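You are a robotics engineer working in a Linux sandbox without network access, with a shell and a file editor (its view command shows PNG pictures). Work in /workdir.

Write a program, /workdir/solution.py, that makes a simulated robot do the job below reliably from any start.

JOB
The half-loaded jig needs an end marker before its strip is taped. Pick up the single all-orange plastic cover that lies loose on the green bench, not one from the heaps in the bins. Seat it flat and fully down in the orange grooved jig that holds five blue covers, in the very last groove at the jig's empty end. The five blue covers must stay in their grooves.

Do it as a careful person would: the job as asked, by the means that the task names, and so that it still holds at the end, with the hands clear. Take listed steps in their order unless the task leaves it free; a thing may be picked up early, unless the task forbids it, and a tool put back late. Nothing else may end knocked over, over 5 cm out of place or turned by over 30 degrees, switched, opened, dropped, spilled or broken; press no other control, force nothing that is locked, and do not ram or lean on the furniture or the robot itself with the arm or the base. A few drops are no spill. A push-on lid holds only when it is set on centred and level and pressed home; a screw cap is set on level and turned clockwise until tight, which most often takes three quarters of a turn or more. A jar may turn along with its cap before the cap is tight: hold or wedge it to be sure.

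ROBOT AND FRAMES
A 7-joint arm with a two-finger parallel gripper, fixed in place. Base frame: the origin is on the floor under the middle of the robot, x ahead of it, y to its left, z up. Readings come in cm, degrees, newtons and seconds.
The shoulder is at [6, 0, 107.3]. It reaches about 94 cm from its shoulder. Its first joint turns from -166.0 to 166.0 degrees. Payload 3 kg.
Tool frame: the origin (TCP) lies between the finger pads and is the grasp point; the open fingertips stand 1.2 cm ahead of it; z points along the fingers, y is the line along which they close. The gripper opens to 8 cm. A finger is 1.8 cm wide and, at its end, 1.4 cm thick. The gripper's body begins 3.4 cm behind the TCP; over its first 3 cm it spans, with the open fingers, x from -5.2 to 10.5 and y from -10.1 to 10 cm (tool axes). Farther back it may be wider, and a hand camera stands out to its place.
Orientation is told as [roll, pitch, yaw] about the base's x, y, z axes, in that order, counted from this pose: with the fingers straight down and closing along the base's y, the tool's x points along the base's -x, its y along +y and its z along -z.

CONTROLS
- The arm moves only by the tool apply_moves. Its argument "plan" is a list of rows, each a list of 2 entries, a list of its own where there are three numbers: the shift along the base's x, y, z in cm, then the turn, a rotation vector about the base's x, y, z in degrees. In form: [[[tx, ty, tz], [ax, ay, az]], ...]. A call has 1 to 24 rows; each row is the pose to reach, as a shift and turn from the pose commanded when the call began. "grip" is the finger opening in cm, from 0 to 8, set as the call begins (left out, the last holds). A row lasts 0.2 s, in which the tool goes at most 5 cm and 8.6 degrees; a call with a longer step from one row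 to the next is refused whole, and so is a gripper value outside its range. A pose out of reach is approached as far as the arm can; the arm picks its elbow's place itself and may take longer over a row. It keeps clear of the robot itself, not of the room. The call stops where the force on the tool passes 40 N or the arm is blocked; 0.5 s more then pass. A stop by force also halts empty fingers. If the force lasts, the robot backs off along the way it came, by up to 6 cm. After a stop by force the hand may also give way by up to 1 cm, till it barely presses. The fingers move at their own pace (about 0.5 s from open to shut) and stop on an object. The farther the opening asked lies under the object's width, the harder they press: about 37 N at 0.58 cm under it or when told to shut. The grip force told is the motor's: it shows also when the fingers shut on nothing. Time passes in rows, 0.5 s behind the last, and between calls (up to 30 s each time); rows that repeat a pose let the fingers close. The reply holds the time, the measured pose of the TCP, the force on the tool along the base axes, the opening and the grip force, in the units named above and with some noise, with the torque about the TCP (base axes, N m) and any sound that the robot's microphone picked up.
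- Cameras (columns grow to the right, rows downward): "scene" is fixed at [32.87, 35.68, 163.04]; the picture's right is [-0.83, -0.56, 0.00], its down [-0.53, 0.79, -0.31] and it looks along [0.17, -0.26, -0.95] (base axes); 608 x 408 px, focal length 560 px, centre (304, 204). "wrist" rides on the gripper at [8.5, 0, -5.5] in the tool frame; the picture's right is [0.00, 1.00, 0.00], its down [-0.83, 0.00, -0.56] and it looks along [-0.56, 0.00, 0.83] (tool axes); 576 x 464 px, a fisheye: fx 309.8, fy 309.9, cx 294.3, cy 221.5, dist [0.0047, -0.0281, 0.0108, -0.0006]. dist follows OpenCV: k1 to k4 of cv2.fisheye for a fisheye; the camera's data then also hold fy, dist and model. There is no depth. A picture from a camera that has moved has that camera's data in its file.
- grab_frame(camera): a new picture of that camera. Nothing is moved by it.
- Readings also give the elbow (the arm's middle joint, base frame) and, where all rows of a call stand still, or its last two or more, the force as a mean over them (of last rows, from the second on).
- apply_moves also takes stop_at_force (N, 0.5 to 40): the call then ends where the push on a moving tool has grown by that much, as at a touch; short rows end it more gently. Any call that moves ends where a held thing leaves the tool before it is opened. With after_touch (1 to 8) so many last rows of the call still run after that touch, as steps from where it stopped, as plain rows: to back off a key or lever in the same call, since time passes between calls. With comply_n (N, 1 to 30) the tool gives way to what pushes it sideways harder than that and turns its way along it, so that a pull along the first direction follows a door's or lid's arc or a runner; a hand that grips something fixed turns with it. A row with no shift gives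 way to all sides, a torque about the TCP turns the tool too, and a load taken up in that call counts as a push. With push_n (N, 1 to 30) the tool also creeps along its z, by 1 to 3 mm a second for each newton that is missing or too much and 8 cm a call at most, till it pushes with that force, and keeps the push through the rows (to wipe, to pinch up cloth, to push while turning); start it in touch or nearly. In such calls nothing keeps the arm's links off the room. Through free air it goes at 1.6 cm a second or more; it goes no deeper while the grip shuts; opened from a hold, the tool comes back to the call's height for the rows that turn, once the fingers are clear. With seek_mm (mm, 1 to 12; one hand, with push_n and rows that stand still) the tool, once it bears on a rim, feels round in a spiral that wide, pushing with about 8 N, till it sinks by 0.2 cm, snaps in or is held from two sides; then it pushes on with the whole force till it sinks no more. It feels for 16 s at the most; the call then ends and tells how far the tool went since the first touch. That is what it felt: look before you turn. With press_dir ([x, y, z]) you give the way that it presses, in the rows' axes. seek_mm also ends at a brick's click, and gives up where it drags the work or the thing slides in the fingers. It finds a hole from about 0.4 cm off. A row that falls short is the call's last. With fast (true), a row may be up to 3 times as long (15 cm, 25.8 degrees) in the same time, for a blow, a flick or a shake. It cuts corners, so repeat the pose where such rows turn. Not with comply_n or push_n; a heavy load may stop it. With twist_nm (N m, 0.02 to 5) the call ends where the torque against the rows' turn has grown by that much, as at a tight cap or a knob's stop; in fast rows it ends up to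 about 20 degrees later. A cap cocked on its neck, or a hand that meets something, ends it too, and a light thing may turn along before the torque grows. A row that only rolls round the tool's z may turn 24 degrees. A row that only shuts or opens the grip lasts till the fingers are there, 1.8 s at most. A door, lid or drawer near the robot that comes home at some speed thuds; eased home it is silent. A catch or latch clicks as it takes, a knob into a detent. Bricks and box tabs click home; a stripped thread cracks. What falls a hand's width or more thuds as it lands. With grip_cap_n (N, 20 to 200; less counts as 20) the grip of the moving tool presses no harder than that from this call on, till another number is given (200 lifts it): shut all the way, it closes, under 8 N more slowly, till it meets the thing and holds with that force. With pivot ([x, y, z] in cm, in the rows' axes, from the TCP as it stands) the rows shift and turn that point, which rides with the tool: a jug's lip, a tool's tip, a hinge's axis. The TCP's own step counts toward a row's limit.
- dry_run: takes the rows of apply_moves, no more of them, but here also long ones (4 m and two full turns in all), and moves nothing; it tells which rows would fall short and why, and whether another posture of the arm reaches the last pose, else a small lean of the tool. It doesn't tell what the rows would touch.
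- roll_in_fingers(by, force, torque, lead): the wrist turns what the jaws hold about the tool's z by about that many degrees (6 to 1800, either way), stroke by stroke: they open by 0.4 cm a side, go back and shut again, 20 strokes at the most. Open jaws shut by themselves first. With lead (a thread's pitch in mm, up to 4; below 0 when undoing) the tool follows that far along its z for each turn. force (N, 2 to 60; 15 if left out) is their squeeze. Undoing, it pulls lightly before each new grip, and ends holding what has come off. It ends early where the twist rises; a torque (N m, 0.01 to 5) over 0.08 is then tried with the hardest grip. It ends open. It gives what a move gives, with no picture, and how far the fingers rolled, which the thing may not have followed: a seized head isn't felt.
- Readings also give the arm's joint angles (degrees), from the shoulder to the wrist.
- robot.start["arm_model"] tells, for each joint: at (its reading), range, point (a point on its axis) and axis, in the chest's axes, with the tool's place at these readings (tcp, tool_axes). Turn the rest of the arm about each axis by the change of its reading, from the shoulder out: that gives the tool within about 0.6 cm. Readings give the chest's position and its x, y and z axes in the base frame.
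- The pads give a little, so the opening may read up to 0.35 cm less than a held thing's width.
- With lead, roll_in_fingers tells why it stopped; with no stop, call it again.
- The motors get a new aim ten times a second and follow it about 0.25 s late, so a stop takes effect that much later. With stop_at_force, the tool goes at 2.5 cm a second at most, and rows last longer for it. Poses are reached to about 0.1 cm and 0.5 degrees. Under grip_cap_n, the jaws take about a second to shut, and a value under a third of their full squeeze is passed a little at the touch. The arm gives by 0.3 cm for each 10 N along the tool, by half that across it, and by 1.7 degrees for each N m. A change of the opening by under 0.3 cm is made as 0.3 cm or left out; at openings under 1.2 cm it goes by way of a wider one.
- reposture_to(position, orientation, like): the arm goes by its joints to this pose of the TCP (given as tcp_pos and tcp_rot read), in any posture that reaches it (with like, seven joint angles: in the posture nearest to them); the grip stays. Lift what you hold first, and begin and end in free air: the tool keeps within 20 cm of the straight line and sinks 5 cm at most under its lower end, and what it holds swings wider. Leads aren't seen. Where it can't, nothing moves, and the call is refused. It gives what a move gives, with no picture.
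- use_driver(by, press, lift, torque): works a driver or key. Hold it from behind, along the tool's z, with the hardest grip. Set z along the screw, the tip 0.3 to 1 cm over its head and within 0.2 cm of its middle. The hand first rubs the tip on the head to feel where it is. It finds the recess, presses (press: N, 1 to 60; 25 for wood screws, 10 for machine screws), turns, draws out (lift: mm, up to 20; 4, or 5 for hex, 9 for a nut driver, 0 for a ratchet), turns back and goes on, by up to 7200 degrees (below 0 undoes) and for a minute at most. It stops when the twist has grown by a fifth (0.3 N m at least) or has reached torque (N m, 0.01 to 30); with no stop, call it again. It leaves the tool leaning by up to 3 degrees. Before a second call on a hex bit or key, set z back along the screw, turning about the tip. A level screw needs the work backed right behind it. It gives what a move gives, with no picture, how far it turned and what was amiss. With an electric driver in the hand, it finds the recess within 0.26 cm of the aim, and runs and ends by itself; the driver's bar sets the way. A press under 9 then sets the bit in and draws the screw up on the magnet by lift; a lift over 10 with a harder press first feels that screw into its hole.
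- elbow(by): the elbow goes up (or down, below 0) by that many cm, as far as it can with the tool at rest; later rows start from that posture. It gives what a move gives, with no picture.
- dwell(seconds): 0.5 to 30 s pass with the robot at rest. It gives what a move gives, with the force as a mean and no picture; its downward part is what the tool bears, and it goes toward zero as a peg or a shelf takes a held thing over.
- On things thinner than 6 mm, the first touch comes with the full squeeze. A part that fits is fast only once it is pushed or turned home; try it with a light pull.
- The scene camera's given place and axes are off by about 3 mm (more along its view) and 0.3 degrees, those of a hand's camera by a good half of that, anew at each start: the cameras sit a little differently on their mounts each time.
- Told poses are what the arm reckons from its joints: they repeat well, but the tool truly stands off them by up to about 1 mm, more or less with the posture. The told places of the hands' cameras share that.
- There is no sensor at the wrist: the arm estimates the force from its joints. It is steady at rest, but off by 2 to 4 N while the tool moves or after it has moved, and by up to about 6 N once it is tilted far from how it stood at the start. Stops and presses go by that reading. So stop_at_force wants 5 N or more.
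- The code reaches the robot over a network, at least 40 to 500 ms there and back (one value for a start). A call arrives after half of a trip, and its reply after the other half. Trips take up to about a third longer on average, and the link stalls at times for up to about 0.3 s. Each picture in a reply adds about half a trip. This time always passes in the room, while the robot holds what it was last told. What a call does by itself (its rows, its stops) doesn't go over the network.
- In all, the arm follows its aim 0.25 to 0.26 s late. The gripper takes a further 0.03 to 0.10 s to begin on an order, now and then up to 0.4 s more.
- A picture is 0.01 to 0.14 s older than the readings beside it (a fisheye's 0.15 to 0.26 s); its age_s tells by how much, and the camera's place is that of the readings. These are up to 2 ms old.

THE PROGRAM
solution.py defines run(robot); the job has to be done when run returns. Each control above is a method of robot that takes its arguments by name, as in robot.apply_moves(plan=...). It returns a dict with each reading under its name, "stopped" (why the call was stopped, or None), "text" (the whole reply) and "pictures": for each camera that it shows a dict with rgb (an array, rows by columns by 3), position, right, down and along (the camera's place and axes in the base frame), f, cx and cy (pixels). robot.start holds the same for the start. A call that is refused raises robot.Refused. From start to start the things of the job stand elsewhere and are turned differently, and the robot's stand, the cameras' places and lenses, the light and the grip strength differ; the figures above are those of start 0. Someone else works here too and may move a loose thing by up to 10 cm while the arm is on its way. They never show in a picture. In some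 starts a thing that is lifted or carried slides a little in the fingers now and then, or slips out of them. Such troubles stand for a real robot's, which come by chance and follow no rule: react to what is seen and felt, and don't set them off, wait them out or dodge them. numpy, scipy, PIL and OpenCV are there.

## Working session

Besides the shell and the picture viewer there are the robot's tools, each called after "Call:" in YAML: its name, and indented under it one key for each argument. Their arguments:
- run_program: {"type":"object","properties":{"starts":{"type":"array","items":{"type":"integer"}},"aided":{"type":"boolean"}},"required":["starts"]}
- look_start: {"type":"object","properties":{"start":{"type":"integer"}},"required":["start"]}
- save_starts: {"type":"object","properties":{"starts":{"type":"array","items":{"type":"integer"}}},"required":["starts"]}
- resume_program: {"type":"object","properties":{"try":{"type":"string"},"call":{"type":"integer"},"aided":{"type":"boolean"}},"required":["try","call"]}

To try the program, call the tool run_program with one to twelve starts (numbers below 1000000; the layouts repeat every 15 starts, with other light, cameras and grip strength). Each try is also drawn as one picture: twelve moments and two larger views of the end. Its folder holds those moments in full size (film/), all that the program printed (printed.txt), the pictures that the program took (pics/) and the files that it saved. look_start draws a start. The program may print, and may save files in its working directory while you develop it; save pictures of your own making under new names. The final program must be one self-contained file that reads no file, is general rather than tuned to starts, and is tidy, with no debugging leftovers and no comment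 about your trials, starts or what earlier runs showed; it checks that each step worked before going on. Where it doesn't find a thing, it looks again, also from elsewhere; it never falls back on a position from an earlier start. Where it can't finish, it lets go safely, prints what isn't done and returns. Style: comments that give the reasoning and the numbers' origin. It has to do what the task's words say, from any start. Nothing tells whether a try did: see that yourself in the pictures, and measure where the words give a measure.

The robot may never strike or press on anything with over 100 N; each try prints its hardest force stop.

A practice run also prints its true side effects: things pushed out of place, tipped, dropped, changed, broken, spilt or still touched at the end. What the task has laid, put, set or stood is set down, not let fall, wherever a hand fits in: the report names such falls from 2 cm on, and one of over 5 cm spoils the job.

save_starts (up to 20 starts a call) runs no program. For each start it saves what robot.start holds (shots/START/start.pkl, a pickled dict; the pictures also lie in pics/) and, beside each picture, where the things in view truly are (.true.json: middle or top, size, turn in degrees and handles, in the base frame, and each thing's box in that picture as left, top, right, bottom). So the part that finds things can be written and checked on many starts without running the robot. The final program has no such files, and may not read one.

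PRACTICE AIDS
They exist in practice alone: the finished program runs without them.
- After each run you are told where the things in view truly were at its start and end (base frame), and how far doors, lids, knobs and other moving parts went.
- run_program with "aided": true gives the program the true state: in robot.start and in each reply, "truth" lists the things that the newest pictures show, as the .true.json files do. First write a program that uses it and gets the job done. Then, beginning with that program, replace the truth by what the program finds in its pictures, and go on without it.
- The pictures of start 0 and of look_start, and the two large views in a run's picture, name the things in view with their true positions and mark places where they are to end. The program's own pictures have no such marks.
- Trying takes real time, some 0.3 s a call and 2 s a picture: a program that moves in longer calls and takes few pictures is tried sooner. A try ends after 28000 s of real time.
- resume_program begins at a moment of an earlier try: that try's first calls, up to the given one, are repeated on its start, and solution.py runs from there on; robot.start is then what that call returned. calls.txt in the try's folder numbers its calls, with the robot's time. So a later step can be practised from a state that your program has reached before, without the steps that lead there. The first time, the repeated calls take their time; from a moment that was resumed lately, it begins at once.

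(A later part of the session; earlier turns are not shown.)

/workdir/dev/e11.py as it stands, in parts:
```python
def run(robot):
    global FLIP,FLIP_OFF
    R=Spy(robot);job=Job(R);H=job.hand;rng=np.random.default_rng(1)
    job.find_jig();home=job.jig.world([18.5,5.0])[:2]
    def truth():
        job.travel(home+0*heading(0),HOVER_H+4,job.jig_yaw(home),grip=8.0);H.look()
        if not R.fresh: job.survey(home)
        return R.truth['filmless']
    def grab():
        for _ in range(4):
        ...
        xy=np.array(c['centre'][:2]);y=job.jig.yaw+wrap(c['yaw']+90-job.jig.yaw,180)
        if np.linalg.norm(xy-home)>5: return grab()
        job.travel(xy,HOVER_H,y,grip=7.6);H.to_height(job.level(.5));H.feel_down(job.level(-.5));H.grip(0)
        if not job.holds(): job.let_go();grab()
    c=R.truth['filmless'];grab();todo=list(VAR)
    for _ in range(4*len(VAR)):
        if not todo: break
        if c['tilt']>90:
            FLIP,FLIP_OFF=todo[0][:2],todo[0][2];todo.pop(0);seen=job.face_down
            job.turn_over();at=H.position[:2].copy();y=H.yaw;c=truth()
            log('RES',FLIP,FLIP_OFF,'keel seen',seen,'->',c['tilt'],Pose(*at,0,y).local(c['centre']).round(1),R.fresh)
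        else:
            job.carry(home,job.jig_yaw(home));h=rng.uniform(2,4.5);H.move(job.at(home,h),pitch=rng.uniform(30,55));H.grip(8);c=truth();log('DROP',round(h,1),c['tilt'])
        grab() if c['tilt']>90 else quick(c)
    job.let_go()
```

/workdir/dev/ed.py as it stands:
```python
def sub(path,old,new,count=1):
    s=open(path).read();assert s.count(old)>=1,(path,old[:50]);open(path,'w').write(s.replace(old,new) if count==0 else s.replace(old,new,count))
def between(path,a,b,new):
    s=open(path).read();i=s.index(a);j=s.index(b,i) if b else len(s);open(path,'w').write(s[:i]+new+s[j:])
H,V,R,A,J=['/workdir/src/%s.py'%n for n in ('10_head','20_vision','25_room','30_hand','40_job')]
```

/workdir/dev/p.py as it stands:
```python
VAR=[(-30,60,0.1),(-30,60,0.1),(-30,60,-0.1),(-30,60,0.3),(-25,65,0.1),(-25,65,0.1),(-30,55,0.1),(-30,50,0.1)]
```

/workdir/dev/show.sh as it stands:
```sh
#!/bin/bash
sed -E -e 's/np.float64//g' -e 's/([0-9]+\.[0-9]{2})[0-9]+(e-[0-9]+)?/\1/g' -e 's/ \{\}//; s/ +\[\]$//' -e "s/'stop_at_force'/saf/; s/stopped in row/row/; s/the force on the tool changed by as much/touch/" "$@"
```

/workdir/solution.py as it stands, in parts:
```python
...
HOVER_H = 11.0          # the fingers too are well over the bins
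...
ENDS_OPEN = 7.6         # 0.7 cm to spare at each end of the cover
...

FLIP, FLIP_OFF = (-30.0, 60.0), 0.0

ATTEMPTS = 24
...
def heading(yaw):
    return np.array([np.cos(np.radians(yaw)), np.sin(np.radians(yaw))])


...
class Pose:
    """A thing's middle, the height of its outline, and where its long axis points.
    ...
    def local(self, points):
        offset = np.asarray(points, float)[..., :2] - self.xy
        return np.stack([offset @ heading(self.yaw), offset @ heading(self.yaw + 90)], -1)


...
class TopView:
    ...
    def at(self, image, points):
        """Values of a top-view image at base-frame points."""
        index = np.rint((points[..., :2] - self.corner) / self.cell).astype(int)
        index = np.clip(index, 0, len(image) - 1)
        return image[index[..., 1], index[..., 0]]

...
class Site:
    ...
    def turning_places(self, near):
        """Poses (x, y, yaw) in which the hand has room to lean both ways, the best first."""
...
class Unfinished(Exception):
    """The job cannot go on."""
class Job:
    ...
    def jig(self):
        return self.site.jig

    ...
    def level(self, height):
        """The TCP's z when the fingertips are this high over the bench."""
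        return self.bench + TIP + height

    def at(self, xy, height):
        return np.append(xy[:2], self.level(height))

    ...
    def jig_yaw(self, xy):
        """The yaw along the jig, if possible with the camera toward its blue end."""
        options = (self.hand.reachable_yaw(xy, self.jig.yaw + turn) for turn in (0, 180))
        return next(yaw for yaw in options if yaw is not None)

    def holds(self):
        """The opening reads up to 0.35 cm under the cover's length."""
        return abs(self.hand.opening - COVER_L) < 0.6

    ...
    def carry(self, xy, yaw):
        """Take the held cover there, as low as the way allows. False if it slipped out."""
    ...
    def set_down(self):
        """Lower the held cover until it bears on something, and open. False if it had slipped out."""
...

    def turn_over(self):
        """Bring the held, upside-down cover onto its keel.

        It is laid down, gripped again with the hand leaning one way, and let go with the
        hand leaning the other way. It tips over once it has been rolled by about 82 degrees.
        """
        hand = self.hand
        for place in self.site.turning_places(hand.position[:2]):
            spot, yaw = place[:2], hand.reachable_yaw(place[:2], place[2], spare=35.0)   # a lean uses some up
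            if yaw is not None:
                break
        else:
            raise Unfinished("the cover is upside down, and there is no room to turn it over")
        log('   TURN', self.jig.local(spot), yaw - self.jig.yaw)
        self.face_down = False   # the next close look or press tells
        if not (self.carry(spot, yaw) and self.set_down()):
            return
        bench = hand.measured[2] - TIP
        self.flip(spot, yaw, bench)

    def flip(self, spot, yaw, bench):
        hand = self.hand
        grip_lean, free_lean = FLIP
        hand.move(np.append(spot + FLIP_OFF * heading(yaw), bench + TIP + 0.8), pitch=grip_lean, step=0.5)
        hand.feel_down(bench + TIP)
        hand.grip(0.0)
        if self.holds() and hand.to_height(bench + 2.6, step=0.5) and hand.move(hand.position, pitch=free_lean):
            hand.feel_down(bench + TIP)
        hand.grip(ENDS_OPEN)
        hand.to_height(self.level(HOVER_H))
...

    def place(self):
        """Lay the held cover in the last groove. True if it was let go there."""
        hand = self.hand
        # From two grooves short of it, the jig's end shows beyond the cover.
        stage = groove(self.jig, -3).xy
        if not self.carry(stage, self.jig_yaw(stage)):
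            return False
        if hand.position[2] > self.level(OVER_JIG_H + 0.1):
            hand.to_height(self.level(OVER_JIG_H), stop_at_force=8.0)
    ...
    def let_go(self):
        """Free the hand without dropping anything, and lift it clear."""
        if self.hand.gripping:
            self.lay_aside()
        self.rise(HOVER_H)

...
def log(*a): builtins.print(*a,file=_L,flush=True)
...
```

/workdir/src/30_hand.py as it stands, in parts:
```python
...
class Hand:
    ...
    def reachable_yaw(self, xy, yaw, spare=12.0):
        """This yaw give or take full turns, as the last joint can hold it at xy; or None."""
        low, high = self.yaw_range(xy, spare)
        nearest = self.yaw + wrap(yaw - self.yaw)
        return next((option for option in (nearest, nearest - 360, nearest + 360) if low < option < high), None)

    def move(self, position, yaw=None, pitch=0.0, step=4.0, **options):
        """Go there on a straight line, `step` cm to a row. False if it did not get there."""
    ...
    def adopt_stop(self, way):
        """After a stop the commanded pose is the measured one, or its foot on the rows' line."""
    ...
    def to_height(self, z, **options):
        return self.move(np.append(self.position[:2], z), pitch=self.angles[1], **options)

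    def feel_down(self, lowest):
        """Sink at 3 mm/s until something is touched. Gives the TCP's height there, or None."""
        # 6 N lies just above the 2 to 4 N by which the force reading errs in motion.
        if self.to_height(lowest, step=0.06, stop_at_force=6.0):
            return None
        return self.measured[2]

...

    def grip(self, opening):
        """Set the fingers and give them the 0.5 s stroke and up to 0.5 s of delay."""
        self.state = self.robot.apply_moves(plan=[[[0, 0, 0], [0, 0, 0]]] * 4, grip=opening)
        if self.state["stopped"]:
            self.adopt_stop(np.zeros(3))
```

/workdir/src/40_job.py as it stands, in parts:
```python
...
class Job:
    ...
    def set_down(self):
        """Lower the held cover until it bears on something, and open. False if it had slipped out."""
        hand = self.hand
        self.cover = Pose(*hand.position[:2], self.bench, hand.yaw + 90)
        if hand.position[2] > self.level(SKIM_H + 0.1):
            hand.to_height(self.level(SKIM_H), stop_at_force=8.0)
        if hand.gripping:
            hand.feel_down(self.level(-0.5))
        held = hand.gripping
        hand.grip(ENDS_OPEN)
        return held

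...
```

```bash
cd /workdir/dev; cat > e.py <<'EOF'
from ed import *
between(J,'    def turn_over(self):','    def place(self):','''    def turn_over(self):
        """Bring the held, upside-down cover onto its keel.

        It is laid down, gripped again with the hand leaning one way, and let go with the
        hand leaning the other way. It tips over once it has been rolled by about 82 degrees.
        """
        hand = self.hand
        for place in self.site.turning_places(hand.position[:2]):
            spot, yaw = place[:2], hand.reachable_yaw(place[:2], place[2], spare=35.0)   # a lean uses some up
            if yaw is not None:
                break
        else:
            raise Unfinished("the cover is upside down, and there is no room to turn it over")
        log('   TURN', self.jig.local(spot), yaw - self.jig.yaw)
        self.face_down = False   # the next close look or press tells
        if not (self.carry(spot, yaw) and self.set_down()):
            return
        hand.to_height(self.level(1.0), step=1.0)
        hand.move(self.at(spot - 0.1 * heading(yaw), 1.0), pitch=GRIP_LEAN)
        hand.feel_down(self.level(0))
        hand.grip(0.0)
        # At the full lean the body's edge hangs 1 cm under the fingertips' upright level.
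        if self.holds() and hand.to_height(self.level(1.5), step=0.5) and hand.move(hand.position, pitch=FREE_LEAN):
            hand.feel_down(self.level(0))
        hand.grip(ENDS_OPEN)
        hand.to_height(self.level(HOVER_H))
        hand.move(hand.position)

''')
sub(H,'FLIP, FLIP_OFF = (-30.0, 60.0), 0.0\n','''# The leans at which the camera, and the body's other side, come down to the bench.
GRIP_LEAN, FREE_LEAN = -30.0, 60.0
''')
between(A,'    def grip(self, opening):',None,'''    def grip(self, opening):
        """Set the fingers and give them the 0.5 s stroke and up to 0.5 s of delay."""
        for _ in range(2):   # a stop by force halts the fingers too
            self.state = self.robot.apply_moves(plan=[[[0, 0, 0], [0, 0, 0]]] * 4, grip=opening)
            if not self.state["stopped"]:
                break
            self.adopt_stop(np.zeros(3))
''')
EOF
python e.py; python - <<'EOF'
s=open('/workdir/dev/e11.py').read()
s=s.replace('global FLIP,FLIP_OFF','global GRIP_LEAN,FREE_LEAN').replace('FLIP,FLIP_OFF=todo[0][:2],todo[0][2]','GRIP_LEAN,FREE_LEAN=todo[0]').replace("log('RES',FLIP,FLIP_OFF,","log('RES',GRIP_LEAN,FREE_LEAN,")
s=s.replace("job.carry(home,job.jig_yaw(home));h=","ok=job.carry(home,job.jig_yaw(home))\n            if not ok: job.let_go();job.cover=Pose(*H.position[:2],76,0);c=truth();grab();continue\n            h=")
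open('/workdir/dev/e11.py','w').write(s)
EOF
echo "VAR=[(-34,60),(-34,60),(-34,60),(-38,60),(-38,60),(-38,60)]" > p.py; cd ..; bash dev/mk.sh dev/p.py dev/e11.py; tail -c 1500 src/30_hand.py | head -30; python -c "import ast;ast.parse(open('solution.py').read())"; cat dev/mk.sh
```

```text
ok
self.position = self.position + way * ((self.measured - self.position) @ way) / (way @ way)
        else:
            self.position = self.measured
        turn = np.array(self.state["tcp_rot"], float)
        self.angles = self.angles + wrap(turn - self.angles)

    def to_height(self, z, **options):
        return self.move(np.append(self.position[:2], z), pitch=self.angles[1], **options)

    def feel_down(self, lowest):
        """Sink at 3 mm/s until something is touched. Gives the TCP's height there, or None."""
        # 6 N lies just above the 2 to 4 N by which the force reading errs in motion.
        if self.to_height(lowest, step=0.06, stop_at_force=6.0):
            return None
        return self.measured[2]

    def wipe(self, xy):
        """From a touch, bear down with about 3 N and slide there, then lift off."""
        # The arm gives 0.3 cm for 10 N. Faster than 0.7 cm/s the fingertips skid.
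        self.to_height(self.position[2] - 0.1)
        self.move(np.append(xy, self.position[2]), pitch=self.angles[1], step=0.13)
        self.to_height(self.position[2] + 2.0, step=1.0)

    def grip(self, opening):
        """Set the fingers and give them the 0.5 s stroke and up to 0.5 s of delay."""
        for _ in range(2):   # a stop by force halts the fingers too
            self.state = self.robot.apply_moves(plan=[[[0, 0, 0], [0, 0, 0]]] * 4, grip=opening)
            if not self.state["stopped"]:
                break
            self.adopt_stop(np.zeros(3))
#!/bin/bash
# dev build: src + shim (+ optional extra)
cd /workdir
{ cat src/*.py; cat dev/shim.py; echo "_run=run"; echo "def run(robot): _run(Spy(robot))"; for f in "$@"; do cat $f; done; } > solution.py
python -m py_compile solution.py && echo ok
```

```bash
cd /workdir; sed -i 's/hand.to_height(self.level(1.0), step=1.0)/hand.to_height(self.level(2.0), step=1.0)/; s/heading(yaw), 1.0), pitch=GRIP_LEAN/heading(yaw), 2.0), pitch=GRIP_LEAN/; s/self.holds() and hand.to_height(self.level(1.5), step=0.5)/self.holds() and hand.to_height(self.level(2.0), step=0.5)/' solution.py; grep -n "level(2.0)\|2.0), pitch" solution.py
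```

```text
1084:        hand.to_height(self.level(2.0), step=1.0)
1085:        hand.move(self.at(spot - 0.1 * heading(yaw), 2.0), pitch=GRIP_LEAN)
1089:        if self.holds() and hand.to_height(self.level(2.0), step=0.5) and hand.move(hand.position, pitch=FREE_LEAN):
```

Call:
run_program:
  starts: [19,4]
  aided: true

```text
start 19: the program ran to its end; ended at 738 s after 348 calls; force stops 0; side effects: none; picture: runs/030_start19/film.png
truly, at the start (base frame, cm): filmless cover middle [67.2, 19.5, 76.2], turned 143.0 degrees; tenth groove of jig 2 top [54.6, 34.7, 77.3], turned 11.0 degrees; plastic cover middle [57.1, 21.6, 77.6], turned 11.0 degrees; plastic cover middle [56.8, 23.1, 77.6], turned 11.0 degrees; plastic cover middle [56.6, 24.5, 77.6], turned 11.0 degrees; plastic cover middle [56.1, 26.0, 77.6], turned 11.0 degrees; plastic cover middle [56.1, 27.5, 77.6], turned 11.0 degrees; grooved jig number 2 middle [55.8, 28.2, 76.8], turned 11.0 degrees
truly, at the end (base frame, cm): filmless cover middle [44.4, 42.9, 76.2], turned -147.0 degrees; tenth groove of jig 2 top [54.6, 34.7, 77.3], turned 11.0 degrees; batch ticket pad middle [31.0, 55.2, 76.4], turned -48.0 degrees; plastic cover middle [65.3, 43.0, 81.9], turned 139.0 degrees; grooved jig number 2 middle [55.8, 28.2, 76.8], turned 11.0 degrees; plastic cover middle [56.1, 27.5, 77.6], turned 11.0 degrees; plastic cover middle [65.7, 46.0, 82.4], turned -14.0 degrees; plastic cover middle [66.2, 47.3, 81.9], turned 79.0 degrees; plastic cover middle [56.1, 26.0, 77.6], turned 11.0 degrees; batch ticket pad middle [40.3, 62.9, 76.4], turned -41.0 degrees; plastic cover middle [56.6, 24.5, 77.6], turned 11.0 degrees; plastic cover middle [68.8, 38.2, 82.2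], turned 142.0 degrees; plastic cover middle [56.8, 23.1, 77.6], turned 11.0 degrees; plastic cover middle [69.2, 39.0, 82.6], turned 92.0 degrees; plastic cover middle [69.9, 46.7, 81.9], turned -64.0 degrees; plastic cover middle [70.4, 41.1, 82.4], turned 103.0 degrees

start 4: the program ran to its end; ended at 554 s after 334 calls; force stops 0; side effects: none; picture: runs/030_start4/film.png
truly, at the start (base frame, cm): filmless cover middle [67.2, 19.5, 76.2], turned 143.0 degrees; tenth groove of jig 2 top [54.6, 34.7, 77.3], turned 11.0 degrees; plastic cover middle [56.1, 26.0, 77.6], turned 11.0 degrees; plastic cover middle [56.6, 24.5, 77.6], turned 11.0 degrees; plastic cover middle [56.8, 23.1, 77.6], turned 11.0 degrees; plastic cover middle [57.1, 21.6, 77.6], turned 11.0 degrees; plastic cover middle [56.1, 27.5, 77.6], turned 11.0 degrees; grooved jig number 2 middle [55.8, 28.2, 76.8], turned 11.0 degrees; plastic cover middle [68.8, 38.2, 82.2], turned 142.0 degrees; plastic cover middle [65.3, 43.0, 81.9], turned 139.0 degrees; plastic cover middle [69.2, 39.0, 82.6], turned 92.0 degrees; plastic cover middle [71.1, 38.4, 84.2], turned -37.0 degrees; plastic cover middle [70.9, 39.3, 83.2], turned -111.0 degrees; plastic cover middle [70.9, 40.1, 83.7], turned -140.0 degrees; plastic cover middle [65.7, 46.0, 82.4], turned -14.0 degrees; plastic cover middle [71.5, 37.2, 81.9], turned -141.0 degrees
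truly, at the end (base frame, cm): filmless cover middle [40.0, 43.5, 76.2], turned -142.0 degrees; tenth groove of jig 2 top [54.6, 34.7, 77.3], turned 11.0 degrees; batch ticket pad middle [31.1, 55.2, 76.4], turned -48.0 degrees; batch ticket pad middle [40.3, 62.9, 76.4], turned -41.0 degrees; grooved jig number 2 middle [55.8, 28.2, 76.8], turned 11.0 degrees; plastic cover middle [56.1, 27.5, 77.6], turned 11.0 degrees; plastic cover middle [56.1, 26.0, 77.6], turned 11.0 degrees; plastic cover middle [65.3, 43.0, 81.9], turned 139.0 degrees; plastic cover middle [65.7, 46.0, 82.4], turned -14.0 degrees; plastic cover middle [66.2, 47.3, 81.9], turned 79.0 degrees; plastic cover middle [56.6, 24.5, 77.6], turned 11.0 degrees; plastic cover middle [56.8, 23.1, 77.6], turned 11.0 degrees; plastic cover middle [57.1, 21.6, 77.6], turned 11.0 degrees; plastic cover middle [68.8, 38.2, 82.2], turned 142.0 degrees; plastic cover middle [69.2, 39.0, 82.6], turned 92.0 degrees; rubber stamp middle [55.8, 67.2, 79.9], turned -45.0 degrees
```

```bash
cd /workdir; for s in 19 4; do bash dev/show.sh runs/030_start$s/log.txt | grep -E "\[-?[0-9.]+, (-[3][0-9]|[56][0-9])\.[0-9], .*touch|RES|DROP" | cut -c1-150; done
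```

```text
DROP 3.3 180
  [65] t=132 [40.03, 43.07, 77.49] [0.1, -34.0, 126.9] F [0.8, 1.5, 2.1] w 7.63 0.0 {saf: 6.0} row 16: touch
  [69] t=146 [40.02, 43.07, 78.2] [0.1, 59.5, 127.0] F [-0.7, 0.0, 3.0] w 6.05 35.6 {saf: 6.0} row 18: touch
RES -34 60 keel seen True -> 0 [-0.3  0.1] True
DROP 2.4 0
DROP 2.8 0
DROP 4.1 180
  [144] t=301 [43.8, 40.57, 77.57] [-0.1, -34.0, -43.1] F [-0.9, 0.9, 3.0] w 7.63 0.0 {saf: 6.0} row 15: touch
  [148] t=313 [43.77, 40.66, 78.56] [-0.5, 59.5, -43.3] F [-1.4, -0.3, 3.6] w 6.0 36.1 {saf: 6.0} row 16: touch
RES -34 60 keel seen True -> 0 [-0.3  0. ] True
DROP 3.4 180
  [201] t=422 [39.98, 42.38, 77.51] [0.1, -34.0, 126.4] F [-0.6, 0.4, 2.2] w 7.63 0.0 {saf: 6.0} row 16: touch
  [205] t=434 [39.93, 42.42, 78.29] [-0.1, 59.9, 126.4] F [-1.7, -1.0, 3.5] w 5.95 35.8 {saf: 6.0} row 18: touch
RES -34 60 keel seen True -> 0 [0.1 0.1] True
DROP 3.9 180
  [257] t=540 [44.8, 43.47, 78.49] [0.2, -37.7, -57.0] F [-0.5, 0.1, 3.4] w 7.63 0.1 {saf: 6.0} row 18: touch
RES -38 60 keel seen True -> 180 [-0.1 -0. ] True
  [289] t=612 [44.67, 42.67, 78.19] [0.4, -37.1, -57.1] F [0.1, 0.8, 2.2] w 7.63 0.0 {saf: 6.0} row 7: touch a
RES -38 60 keel seen True -> 180 [-0.  0.] True
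  [320] t=681 [44.51, 42.83, 78.33] [-0.1, -37.5, -56.7] F [-1.5, 0.0, 2.2] w 7.63 0.0 {saf: 6.0} row 18: touch
RES -38 60 keel seen True -> 180 [-0.1  0. ] True
DROP 3.3 180
  [64] t=103 [39.92, 42.73, 77.49] [0.0, -33.7, 126.6] F [0.1, -0.5, 2.4] w 7.64 0.1 {saf: 6.0} row 15: touch
  [69] t=116 [39.93, 42.7, 78.1] [0.0, 59.1, 126.8] F [1.4, -2.6, 5.7] w 6.05 41.0 {saf: 6.0} row 6: touch a
RES -34 60 keel seen True -> 0 [-0.5 -0. ] True
DROP 2.4 180
  [122] t=200 [39.94, 42.65, 77.48] [-0.1, -33.7, 127.0] F [0.8, -2.8, 1.5] w 7.62 0.0 {saf: 6.0} row 16: touch
  [127] t=213 [39.98, 42.67, 78.19] [-0.3, 59.5, 126.7] F [1.0, -2.2, 2.8] w 6.05 41.0 {saf: 6.0} row 3: touch a
RES -34 60 keel seen True -> 0 [-0.4 -0. ] True
DROP 2.8 180
  [180] t=298 [39.92, 43.01, 77.47] [0.0, -34.1, 127.0] F [1.6, -1.8, 3.4] w 7.62 0.5 {saf: 6.0} row 17: touch
  [184] t=309 [39.92, 43.05, 78.22] [0.0, 59.8, 126.9] F [0.8, -2.2, 3.1] w 5.99 40.4 {saf: 6.0} row 18: touch
RES -34 60 keel seen True -> 0 [-0.4  0.1] True
DROP 4.1 180
  [238] t=397 [44.84, 42.51, 78.04] [-0.1, -37.0, -57.2] F [-0.4, -2.3, 3.3] w 7.64 0.1 {saf: 6.0} row 8: touch a
RES -38 60 keel seen True -> 180 [ 0. -0.] True
  [269] t=454 [44.84, 42.43, 78.08] [0.1, -37.2, -57.6] F [0.1, -2.7, 4.0] w 7.64 0.2 {saf: 6.0} row 9: touch a
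RES -38 60 keel seen True -> 180 [0. 0.] False
  [303] t=511 [39.86, 43.13, 77.92] [0.2, -37.7, 127.1] F [-2.2, 1.1, 2.3] w 7.59 0.0 {saf: 6.0} row 9: touch a
RES -38 60 keel seen True -> 180 [-3.6 -3.5] False
```

```bash
cd /workdir/dev; cat > e.py <<'EOF'
from ed import *
sub(J,'''        hand.to_height(self.level(1.0), step=1.0)
        hand.move(self.at(spot - 0.1 * heading(yaw), 1.0), pitch=GRIP_LEAN)
''','''        # The hand leans 2 cm up, since at full lean its body hangs 1 cm lower than the upright fingertips.
        hand.to_height(self.level(2.0), step=1.0)
        hand.move(self.at(spot - 0.1 * heading(yaw), 2.0), pitch=GRIP_LEAN)
''')
sub(J,'''        # At the full lean the body's edge hangs 1 cm under the fingertips' upright level.
        if self.holds() and hand.to_height(self.level(1.5), step=0.5)''','''        if self.holds() and hand.to_height(self.level(2.0), step=0.5)''')
sub(J,'''        if hand.gripping:
            hand.feel_down(self.level(-0.5))
''','''        if hand.gripping and hand.feel_down(self.level(-0.5)):
            hand.to_height(hand.position[2] + 0.1)   # so that the fingers do not scrape as they open
''')
sub(H,'-30.0, 60.0','-34.0, 60.0')
EOF
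python e.py; cd ..; bash dev/mk.sh; cat dev/sum.py
```

```text
ok
import sys,re
for d in sys.argv[1:]:
  print('==',d);last='';out=[];n=''
  for l in open(d+'/log.txt'):
    l=l.rstrip().replace('np.float64','').replace('np.float32','')
    l=re.sub(r'-?\d\.\d+e-\d+','0',l);l=re.sub(r'(\d+\.\d)\d+',lambda m:'%.1f'%float(m.group(0)) if 'PRESS' not in l else '%.2f'%float(m.group(0)),l);l=re.sub(r'Pose|[xyz]=|yaw=|slope=|[(),]|array','',l);l=re.sub(r' +',' ',l)
    if ' look ' in l: last=re.sub(r' z\[.*\]','',l.split('wrist')[-1].split('scene')[-1]);n=l.split(']')[0].strip()+']';continue
    if l.startswith(' ['):
        if 'left the tool' in l or 'passe' in l or 'blocked' in l: out.append(re.sub(r'\] \[.*\}','',l)[:110])
        continue
    if l.startswith((' cover',' jig',' held',' inspect')): continue
    if l.startswith('ATTEMPT'): out.append('\n'+n+l.replace('ATTEMPT','').replace('on_jig False','').replace('on_jig True','ON').replace('down False','').replace('blocked False','').replace(' True','').rstrip()+' |'+last)
    elif l.startswith('INJECT'): out.append('\n'+l)
    else: out.append(re.sub(r'DRAG .*\[','DRAG [',l)[:60])
  L=' ;'.join(out).split('\n');k=0
  for i,x in enumerate(L):
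    key=lambda s:s.split('|')[-1][:38]
    if i>1 and key(x)==key(L[i-1])==key(L[i-2]): k+=1;continue
    if k: print('   ...',k,'more');k=0
    print(x[:210])
  if k: print('   ...',k,'more')
  print(open(d+'/printed.txt').read().strip()[-90:])
```

Call:
run_program:
  starts: [0,9,13,2,5,7,11,14]
  aided: true

```text
start 0: the program ran to its end; ended at 93 s after 65 calls; force stops 0; side effects: none; picture: runs/031_start0/film.png
truly, at the start (base frame, cm): filmless cover middle [64.4, 15.5, 76.2], turned 19.0 degrees; tenth groove of jig 2 top [47.5, 34.7, 77.3], turned 10.0 degrees; plastic cover middle [50.0, 21.6, 77.6], turned 10.0 degrees; plastic cover middle [49.8, 23.1, 77.6], turned 10.0 degrees; plastic cover middle [49.5, 24.5, 77.6], turned 10.0 degrees; plastic cover middle [49.0, 25.9, 77.6], turned 10.0 degrees; plastic cover middle [49.1, 27.5, 77.6], turned 10.0 degrees; grooved jig number 2 middle [48.7, 28.1, 76.8], turned 10.0 degrees; plastic cover middle [61.7, 38.1, 82.2], turned 142.0 degrees; plastic cover middle [64.0, 38.4, 84.2], turned -37.0 degrees; plastic cover middle [62.1, 39.0, 82.6], turned 92.0 degrees; plastic cover middle [64.5, 37.1, 81.9], turned -141.0 degrees; plastic cover middle [63.9, 39.3, 83.2], turned -111.0 degrees; plastic cover middle [66.1, 37.6, 82.9], turned -173.0 degrees; plastic cover middle [63.8, 40.0, 83.7], turned -140.0 degrees; plastic cover middle [65.8, 38.6, 82.5], turned 156.0 degrees
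truly, at the end (base frame, cm): filmless cover middle [47.5, 34.7, 77.6], turned 11.0 degrees; tenth groove of jig 2 top [47.5, 34.7, 77.3], turned 10.0 degrees; plastic cover middle [49.0, 27.5, 77.6], turned 10.0 degrees; plastic cover middle [64.0, 38.4, 84.2], turned -37.0 degrees; plastic cover middle [49.0, 25.9, 77.6], turned 10.0 degrees; plastic cover middle [61.7, 38.1, 82.2], turned 142.0 degrees; plastic cover middle [62.1, 39.0, 82.6], turned 92.0 degrees; plastic cover middle [49.5, 24.5, 77.6], turned 10.0 degrees; plastic cover middle [58.3, 43.0, 81.9], turned 139.0 degrees; grooved jig number 2 middle [48.7, 28.1, 76.8], turned 10.0 degrees; plastic cover middle [63.8, 40.0, 83.7], turned -140.0 degrees; plastic cover middle [49.8, 23.1, 77.6], turned 10.0 degrees; plastic cover middle [63.9, 39.3, 83.2], turned -111.0 degrees; plastic cover middle [50.0, 21.6, 77.6], turned 10.0 degrees; plastic cover middle [64.5, 37.1, 81.9], turned -141.0 degrees; plastic cover middle [58.6, 46.0, 82.4], turned -14.0 degrees
Done: the orange cover is seated in the last groove, the five blue ones are in theirs.

start 9: the program ran to its end; ended at 109 s after 65 calls; force stops 0; side effects: none; picture: runs/031_start9/film.png
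truly, at the start (base frame, cm): filmless cover middle [33.2, 57.5, 76.2], turned 100.0 degrees; tenth groove of jig 2 top [9.1, 58.1, 77.3], turned 55.0 degrees; plastic cover middle [15.3, 54.1, 77.6], turned 55.0 degrees; plastic cover middle [16.3, 53.0, 77.6], turned 55.0 degrees; grooved jig number 2 middle [14.6, 54.3, 76.8], turned 55.0 degrees; plastic cover middle [17.7, 52.3, 77.6], turned 55.0 degrees; plastic cover middle [18.9, 51.5, 77.6], turned 55.0 degrees; plastic cover middle [10.8, 71.6, 81.9], turned -176.0 degrees; plastic cover middle [20.1, 50.7, 77.6], turned 55.0 degrees; plastic cover middle [16.7, 70.6, 82.2], turned -173.0 degrees; plastic cover middle [16.3, 71.5, 82.6], turned 137.0 degrees; plastic cover middle [18.1, 72.4, 84.2], turned 8.0 degrees; plastic cover middle [8.9, 74.0, 82.4], turned 31.0 degrees; plastic cover middle [16.8, 73.4, 83.7], turned -95.0 degrees; plastic cover middle [17.4, 72.9, 83.2], turned -66.0 degrees; plastic cover middle [15.7, 73.8, 82.4], turned 148.0 degrees
truly, at the end (base frame, cm): filmless cover middle [9.0, 58.1, 77.6], turned 56.0 degrees; tenth groove of jig 2 top [9.1, 58.1, 77.3], turned 55.0 degrees; plastic cover middle [15.3, 54.1, 77.6], turned 55.0 degrees; plastic cover middle [16.3, 53.0, 77.6], turned 55.0 degrees; plastic cover middle [18.1, 72.4, 84.2], turned 8.0 degrees; plastic cover middle [16.7, 70.6, 82.2], turned -173.0 degrees; plastic cover middle [16.3, 71.5, 82.6], turned 137.0 degrees; plastic cover middle [17.7, 52.3, 77.6], turned 55.0 degrees; grooved jig number 2 middle [14.6, 54.4, 76.8], turned 55.0 degrees; plastic cover middle [10.8, 71.6, 81.9], turned -176.0 degrees; plastic cover middle [16.8, 73.4, 83.7], turned -95.0 degrees; plastic cover middle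 [18.9, 51.5, 77.6], turned 55.0 degrees; plastic cover middle [17.4, 72.9, 83.2], turned -66.0 degrees; plastic cover middle [20.1, 50.7, 77.6], turned 55.0 degrees; plastic cover middle [19.3, 71.9, 81.9], turned -96.0 degrees; plastic cover middle [8.9, 74.0, 82.4], turned 31.0 degrees
Done: the orange cover is seated in the last groove, the five blue ones are in theirs.

start 13: the program ran to its end; ended at 97 s after 65 calls; force stops 0; side effects: none; picture: runs/031_start13/film.png
truly, at the start (base frame, cm): filmless cover middle [28.9, 63.0, 76.2], turned 105.0 degrees; tenth groove of jig 2 top [9.1, 68.1, 77.3], turned 55.0 degrees; plastic cover middle [16.3, 63.0, 77.6], turned 55.0 degrees; plastic cover middle [17.7, 62.3, 77.6], turned 55.0 degrees; plastic cover middle [18.9, 61.5, 77.6], turned 55.0 degrees; plastic cover middle [20.1, 60.7, 77.6], turned 55.0 degrees; plastic cover middle [15.3, 64.1, 77.6], turned 55.0 degrees; grooved jig number 2 middle [14.6, 64.3, 76.8], turned 55.0 degrees; plastic cover middle [16.7, 80.6, 82.2], turned -173.0 degrees; plastic cover middle [16.3, 81.5, 82.6], turned 137.0 degrees; plastic cover middle [18.1, 82.4, 84.2], turned 8.0 degrees; plastic cover middle [17.4, 82.9, 83.2], turned -66.0 degrees; plastic cover middle [16.8, 83.4, 83.7], turned -95.0 degrees; plastic cover middle [19.3, 81.9, 81.9], turned -96.0 degrees; plastic cover middle [8.9, 84.0, 82.4], turned 31.0 degrees; plastic cover middle [15.7, 83.8, 82.4], turned 148.0 degrees
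truly, at the end (base frame, cm): filmless cover middle [9.0, 68.1, 77.6], turned 55.0 degrees; tenth groove of jig 2 top [9.1, 68.1, 77.3], turned 55.0 degrees; plastic cover middle [15.3, 64.1, 77.6], turned 55.0 degrees; plastic cover middle [18.1, 82.4, 84.2], turned 8.0 degrees; plastic cover middle [16.3, 63.0, 77.6], turned 55.0 degrees; plastic cover middle [16.7, 80.6, 82.2], turned -173.0 degrees; plastic cover middle [16.3, 81.5, 82.6], turned 137.0 degrees; plastic cover middle [17.7, 62.3, 77.6], turned 55.0 degrees; plastic cover middle [10.8, 81.6, 81.9], turned -176.0 degrees; grooved jig number 2 middle [14.6, 64.4, 76.8], turned 55.0 degrees; plastic cover middle [16.8, 83.4, 83.7], turned -95.0 degrees; plastic cover middle [17.4, 82.9, 83.2], turned -66.0 degrees; plastic cover middle [18.9, 61.5, 77.6], turned 55.0 degrees; plastic cover middle [20.1, 60.7, 77.6], turned 55.0 degrees; plastic cover middle [19.3, 81.9, 81.9], turned -96.0 degrees; plastic cover middle [8.9, 84.0, 82.4], turned 31.0 degrees
Done: the orange cover is seated in the last groove, the five blue ones are in theirs.

start 2: the program ran to its end; ended at 73 s after 47 calls; force stops 0; side effects: none; picture: runs/031_start2/film.png
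truly, at the start (base frame, cm): filmless cover middle [39.7, 57.2, 76.2], turned -79.0 degrees; tenth groove of jig 2 top [14.1, 58.1, 77.3], turned 55.0 degrees; plastic cover middle [20.3, 54.1, 77.6], turned 55.0 degrees; plastic cover middle [21.3, 53.0, 77.6], turned 55.0 degrees; batch ticket pad middle [-17.0, 56.0, 76.4], turned -3.0 degrees; grooved jig number 2 middle [19.6, 54.3, 76.8], turned 55.0 degrees; plastic cover middle [22.7, 52.3, 77.6], turned 55.0 degrees; plastic cover middle [23.9, 51.5, 77.6], turned 55.0 degrees; plastic cover middle [25.1, 50.7, 77.6], turned 55.0 degrees; plastic cover middle [15.8, 71.6, 81.9], turned -176.0 degrees; plastic cover middle [13.9, 74.0, 82.4], turned 31.0 degrees; plastic cover middle [21.7, 70.6, 82.2], turned -173.0 degrees; batch ticket pad middle [-16.0, 68.0, 76.4], turned 4.0 degrees; plastic cover middle [13.4, 75.3, 81.9], turned 124.0 degrees; plastic cover middle [21.3, 71.5, 82.6], turned 137.0 degrees; plastic cover middle [23.1, 72.4, 84.2], turned 8.0 degrees
truly, at the end (base frame, cm): filmless cover middle [14.0, 58.1, 77.6], turned -124.0 degrees; tenth groove of jig 2 top [14.0, 58.1, 77.3], turned 56.0 degrees; plastic cover middle [20.2, 54.1, 77.6], turned 56.0 degrees; plastic cover middle [23.1, 72.4, 84.2], turned 8.0 degrees; plastic cover middle [21.3, 53.0, 77.6], turned 56.0 degrees; plastic cover middle [21.7, 70.6, 82.2], turned -173.0 degrees; plastic cover middle [21.3, 71.5, 82.6], turned 137.0 degrees; plastic cover middle [22.6, 52.3, 77.6], turned 56.0 degrees; plastic cover middle [15.8, 71.6, 81.9], turned -176.0 degrees; grooved jig number 2 middle [19.5, 54.4, 76.8], turned 56.0 degrees; plastic cover middle [21.8, 73.4, 83.7], turned -95.0 degrees; plastic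 cover middle [23.8, 51.5, 77.6], turned 56.0 degrees; plastic cover middle [22.4, 72.9, 83.2], turned -66.0 degrees; plastic cover middle [25.1, 50.7, 77.6], turned 56.0 degrees; plastic cover middle [24.3, 71.9, 81.9], turned -96.0 degrees; plastic cover middle [13.9, 74.0, 82.4], turned 31.0 degrees
Done: the orange cover is seated in the last groove, the five blue ones are in theirs.

start 5: the program ran to its end; ended at 143 s after 85 calls; force stops 0; side effects: none; picture: runs/031_start5/film.png
truly, at the start (base frame, cm): filmless cover middle [40.0, 65.6, 76.2], turned 5.0 degrees; tenth groove of jig 2 top [19.1, 68.1, 77.3], turned 55.0 degrees; batch ticket pad middle [-12.0, 66.0, 76.4], turned -3.0 degrees; batch ticket pad middle [-11.0, 78.0, 76.4], turned 4.0 degrees
truly, at the end (base frame, cm): filmless cover middle [19.1, 68.1, 77.6], turned -125.0 degrees; tenth groove of jig 2 top [19.1, 68.1, 77.3], turned 56.0 degrees; plastic cover middle [25.3, 64.1, 77.6], turned 56.0 degrees; plastic cover middle [26.3, 63.0, 77.6], turned 56.0 degrees; plastic cover middle [28.1, 82.4, 84.2], turned 8.0 degrees; plastic cover middle [26.7, 80.6, 82.2], turned -173.0 degrees; plastic cover middle [27.7, 62.3, 77.6], turned 56.0 degrees; plastic cover middle [26.3, 81.5, 82.6], turned 137.0 degrees; grooved jig number 2 middle [24.5, 64.4, 76.8], turned 56.0 degrees; plastic cover middle [20.8, 81.6, 81.9], turned -176.0 degrees; plastic cover middle [28.9, 61.5, 77.6], turned 56.0 degrees; plastic cover middle [26.8, 83.4, 83.7], turned -95.0 degrees; plastic cover middle [27.4, 82.9, 83.2], turned -66.0 degrees; plastic cover middle [30.1, 60.7, 77.6], turned 56.0 degrees; plastic cover middle [29.3, 81.9, 81.9], turned -96.0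 degrees; plastic cover middle [25.7, 83.8, 82.4], turned 148.0 degrees
Done: the orange cover is seated in the last groove, the five blue ones are in theirs.

start 7: the program ran to its end; ended at 77 s after 47 calls; force stops 0; side effects: none; picture: runs/031_start7/film.png
truly, at the start (base frame, cm): filmless cover middle [28.4, 60.5, 76.2], turned 106.0 degrees; tenth groove of jig 2 top [9.1, 63.1, 77.3], turned 55.0 degrees; plastic cover middle [20.1, 55.7, 77.6], turned 55.0 degrees; plastic cover middle [18.9, 56.5, 77.6], turned 55.0 degrees; plastic cover middle [17.7, 57.3, 77.6], turned 55.0 degrees; plastic cover middle [16.3, 58.0, 77.6], turned 55.0 degrees; plastic cover middle [15.3, 59.1, 77.6], turned 55.0 degrees; grooved jig number 2 middle [14.6, 59.3, 76.8], turned 55.0 degrees; plastic cover middle [63.6, 51.3, 76.2], turned -14.0 degrees; plastic cover middle [58.4, 60.6, 77.6], turned -13.0 degrees; plastic cover middle [63.9, 52.8, 76.2], turned -15.0 degrees; plastic cover middle [58.8, 62.1, 77.6], turned -13.0 degrees; plastic cover middle [64.2, 54.2, 76.2], turned -15.0 degrees
truly, at the end (base frame, cm): filmless cover middle [9.1, 63.2, 77.6], turned 56.0 degrees; tenth groove of jig 2 top [9.1, 63.1, 77.3], turned 55.0 degrees; plastic cover middle [15.3, 59.1, 77.6], turned 55.0 degrees; plastic cover middle [16.3, 58.0, 77.6], turned 55.0 degrees; plastic cover middle [18.1, 77.4, 84.2], turned 8.0 degrees; plastic cover middle [16.7, 75.6, 82.2], turned -173.0 degrees; plastic cover middle [17.7, 57.3, 77.6], turned 55.0 degrees; plastic cover middle [16.3, 76.5, 82.6], turned 137.0 degrees; grooved jig number 2 middle [14.6, 59.4, 76.8], turned 55.0 degrees; plastic cover middle [10.8, 76.6, 81.9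], turned -176.0 degrees; plastic cover middle [18.9, 56.5, 77.6], turned 55.0 degrees; plastic cover middle [16.8, 78.4, 83.7], turned -95.0 degrees; plastic cover middle [17.4, 77.9, 83.2], turned -66.0 degrees; plastic cover middle [20.1, 55.7, 77.6], turned 55.0 degrees; plastic cover middle [19.3, 76.9, 81.9], turned -96.0 degrees; plastic cover middle [15.7, 78.8, 82.4], turned 148.0 degrees
Done: the orange cover is seated in the last groove, the five blue ones are in theirs.

start 11: the program ran to its end; ended at 70 s after 46 calls; force stops 0; side effects: none; picture: runs/031_start11/film.png
truly, at the start (base frame, cm): filmless cover middle [31.4, 58.5, 76.2], turned 159.0 degrees; tenth groove of jig 2 top [9.1, 63.1, 77.3], turned 55.0 degrees; plastic cover middle [15.3, 59.1, 77.6], turned 55.0 degrees; plastic cover middle [16.3, 58.0, 77.6], turned 55.0 degrees; grooved jig number 2 middle [14.6, 59.3, 76.8], turned 55.0 degrees; plastic cover middle [17.7, 57.3, 77.6], turned 55.0 degrees; plastic cover middle [18.9, 56.5, 77.6], turned 55.0 degrees; plastic cover middle [20.1, 55.7, 77.6], turned 55.0 degrees; batch ticket pad middle [-22.0, 61.0, 76.4], turned -3.0 degrees; plastic cover middle [10.8, 76.6, 81.9], turned -176.0 degrees; plastic cover middle [8.9, 79.0, 82.4], turned 31.0 degrees; plastic cover middle [16.7, 75.6, 82.2], turned -173.0 degrees; batch ticket pad middle [-21.0, 73.0, 76.4], turned 4.0 degrees; plastic cover middle [16.3, 76.5, 82.6], turned 137.0 degrees; plastic cover middle [8.4, 80.3, 81.9], turned 124.0 degrees; plastic cover middle [18.1, 77.4, 84.2], turned 8.0 degrees
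truly, at the end (base frame, cm): filmless cover middle [9.1, 63.1, 77.6], turned -124.0 degrees; tenth groove of jig 2 top [9.1, 63.1, 77.3], turned 56.0 degrees; plastic cover middle [15.3, 59.1, 77.6], turned 55.0 degrees; plastic cover middle [16.3, 58.0, 77.6], turned 56.0 degrees; plastic cover middle [18.1, 77.4, 84.2], turned 8.0 degrees; plastic cover middle [16.7, 75.6, 82.2], turned -173.0 degrees; plastic cover middle [17.7, 57.4, 77.6], turned 56.0 degrees; plastic cover middle [16.3, 76.5, 82.6], turned 137.0 degrees; grooved jig number 2 middle [14.5, 59.3, 76.8], turned 56.0 degrees; plastic cover middle [18.9, 56.5, 77.6], turned 56.0 degrees; plastic cover middle [10.8, 76.6, 81.9], turned -176.0 degrees; plastic cover middle [16.8, 78.4, 83.7], turned -95.0 degrees; plastic cover middle [17.4, 77.9, 83.2], turned -66.0 degrees; plastic cover middle [20.1, 55.7, 77.6], turned 56.0 degrees; plastic cover middle [19.3, 76.9, 81.9], turned -96.0 degrees; plastic cover middle [15.7, 78.8, 82.4], turned 148.0 degrees
Done: the orange cover is seated in the last groove, the five blue ones are in theirs.

start 14: the program ran to its end; ended at 88 s after 47 calls; force stops 0; side effects: none; picture: runs/031_start14/film.png
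truly, at the start (base frame, cm): filmless cover middle [38.5, 58.0, 76.2], turned 33.0 degrees; tenth groove of jig 2 top [19.1, 63.1, 77.3], turned 55.0 degrees; plastic cover middle [26.3, 58.0, 77.6], turned 55.0 degrees; plastic cover middle [27.7, 57.3, 77.6], turned 55.0 degrees; plastic cover middle [28.9, 56.5, 77.6], turned 55.0 degrees; plastic cover middle [30.1, 55.7, 77.6], turned 55.0 degrees; plastic cover middle [25.3, 59.1, 77.6], turned 55.0 degrees; grooved jig number 2 middle [24.6, 59.3, 76.8], turned 55.0 degrees; plastic cover middle [26.7, 75.6, 82.2], turned -173.0 degrees; plastic cover middle [26.3, 76.5, 82.6], turned 137.0 degrees; plastic cover middle [28.1, 77.4, 84.2], turned 8.0 degrees; plastic cover middle [20.8, 76.6, 81.9], turned -176.0 degrees; plastic cover middle [27.4, 77.9, 83.2], turned -66.0 degrees; plastic cover middle [26.8, 78.4, 83.7], turned -95.0 degrees; plastic cover middle [29.3, 76.9, 81.9], turned -96.0 degrees; plastic cover middle [25.7, 78.8, 82.4], turned 148.0 degrees
truly, at the end (base frame, cm): filmless cover middle [19.1, 63.2, 77.6], turned 56.0 degrees; tenth groove of jig 2 top [19.1, 63.1, 77.3], turned 55.0 degrees; plastic cover middle [25.3, 59.1, 77.6], turned 55.0 degrees; plastic cover middle [28.1, 77.4, 84.2], turned 8.0 degrees; plastic cover middle [26.3, 58.0, 77.6], turned 55.0 degrees; plastic cover middle [26.7, 75.6, 82.2], turned -173.0 degrees; plastic cover middle [26.3, 76.5, 82.6], turned 137.0 degrees; plastic cover middle [27.7, 57.3, 77.6], turned 55.0 degrees; grooved jig number 2 middle [24.6, 59.4, 76.8], turned 55.0 degrees; plastic cover middle [20.8, 76.6, 81.9], turned -176.0 degrees; plastic cover middle [28.9, 56.5, 77.6], turned 55.0 degrees; plastic cover middle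 [26.8, 78.4, 83.7], turned -95.0 degrees; plastic cover middle [27.4, 77.9, 83.2], turned -66.0 degrees; plastic cover middle [30.1, 55.7, 77.6], turned 55.0 degrees; plastic cover middle [29.3, 76.9, 81.9], turned -96.0 degrees; plastic cover middle [25.7, 78.8, 82.4], turned 148.0 degrees
Done: the orange cover is seated in the last groove, the five blue ones are in theirs.
```

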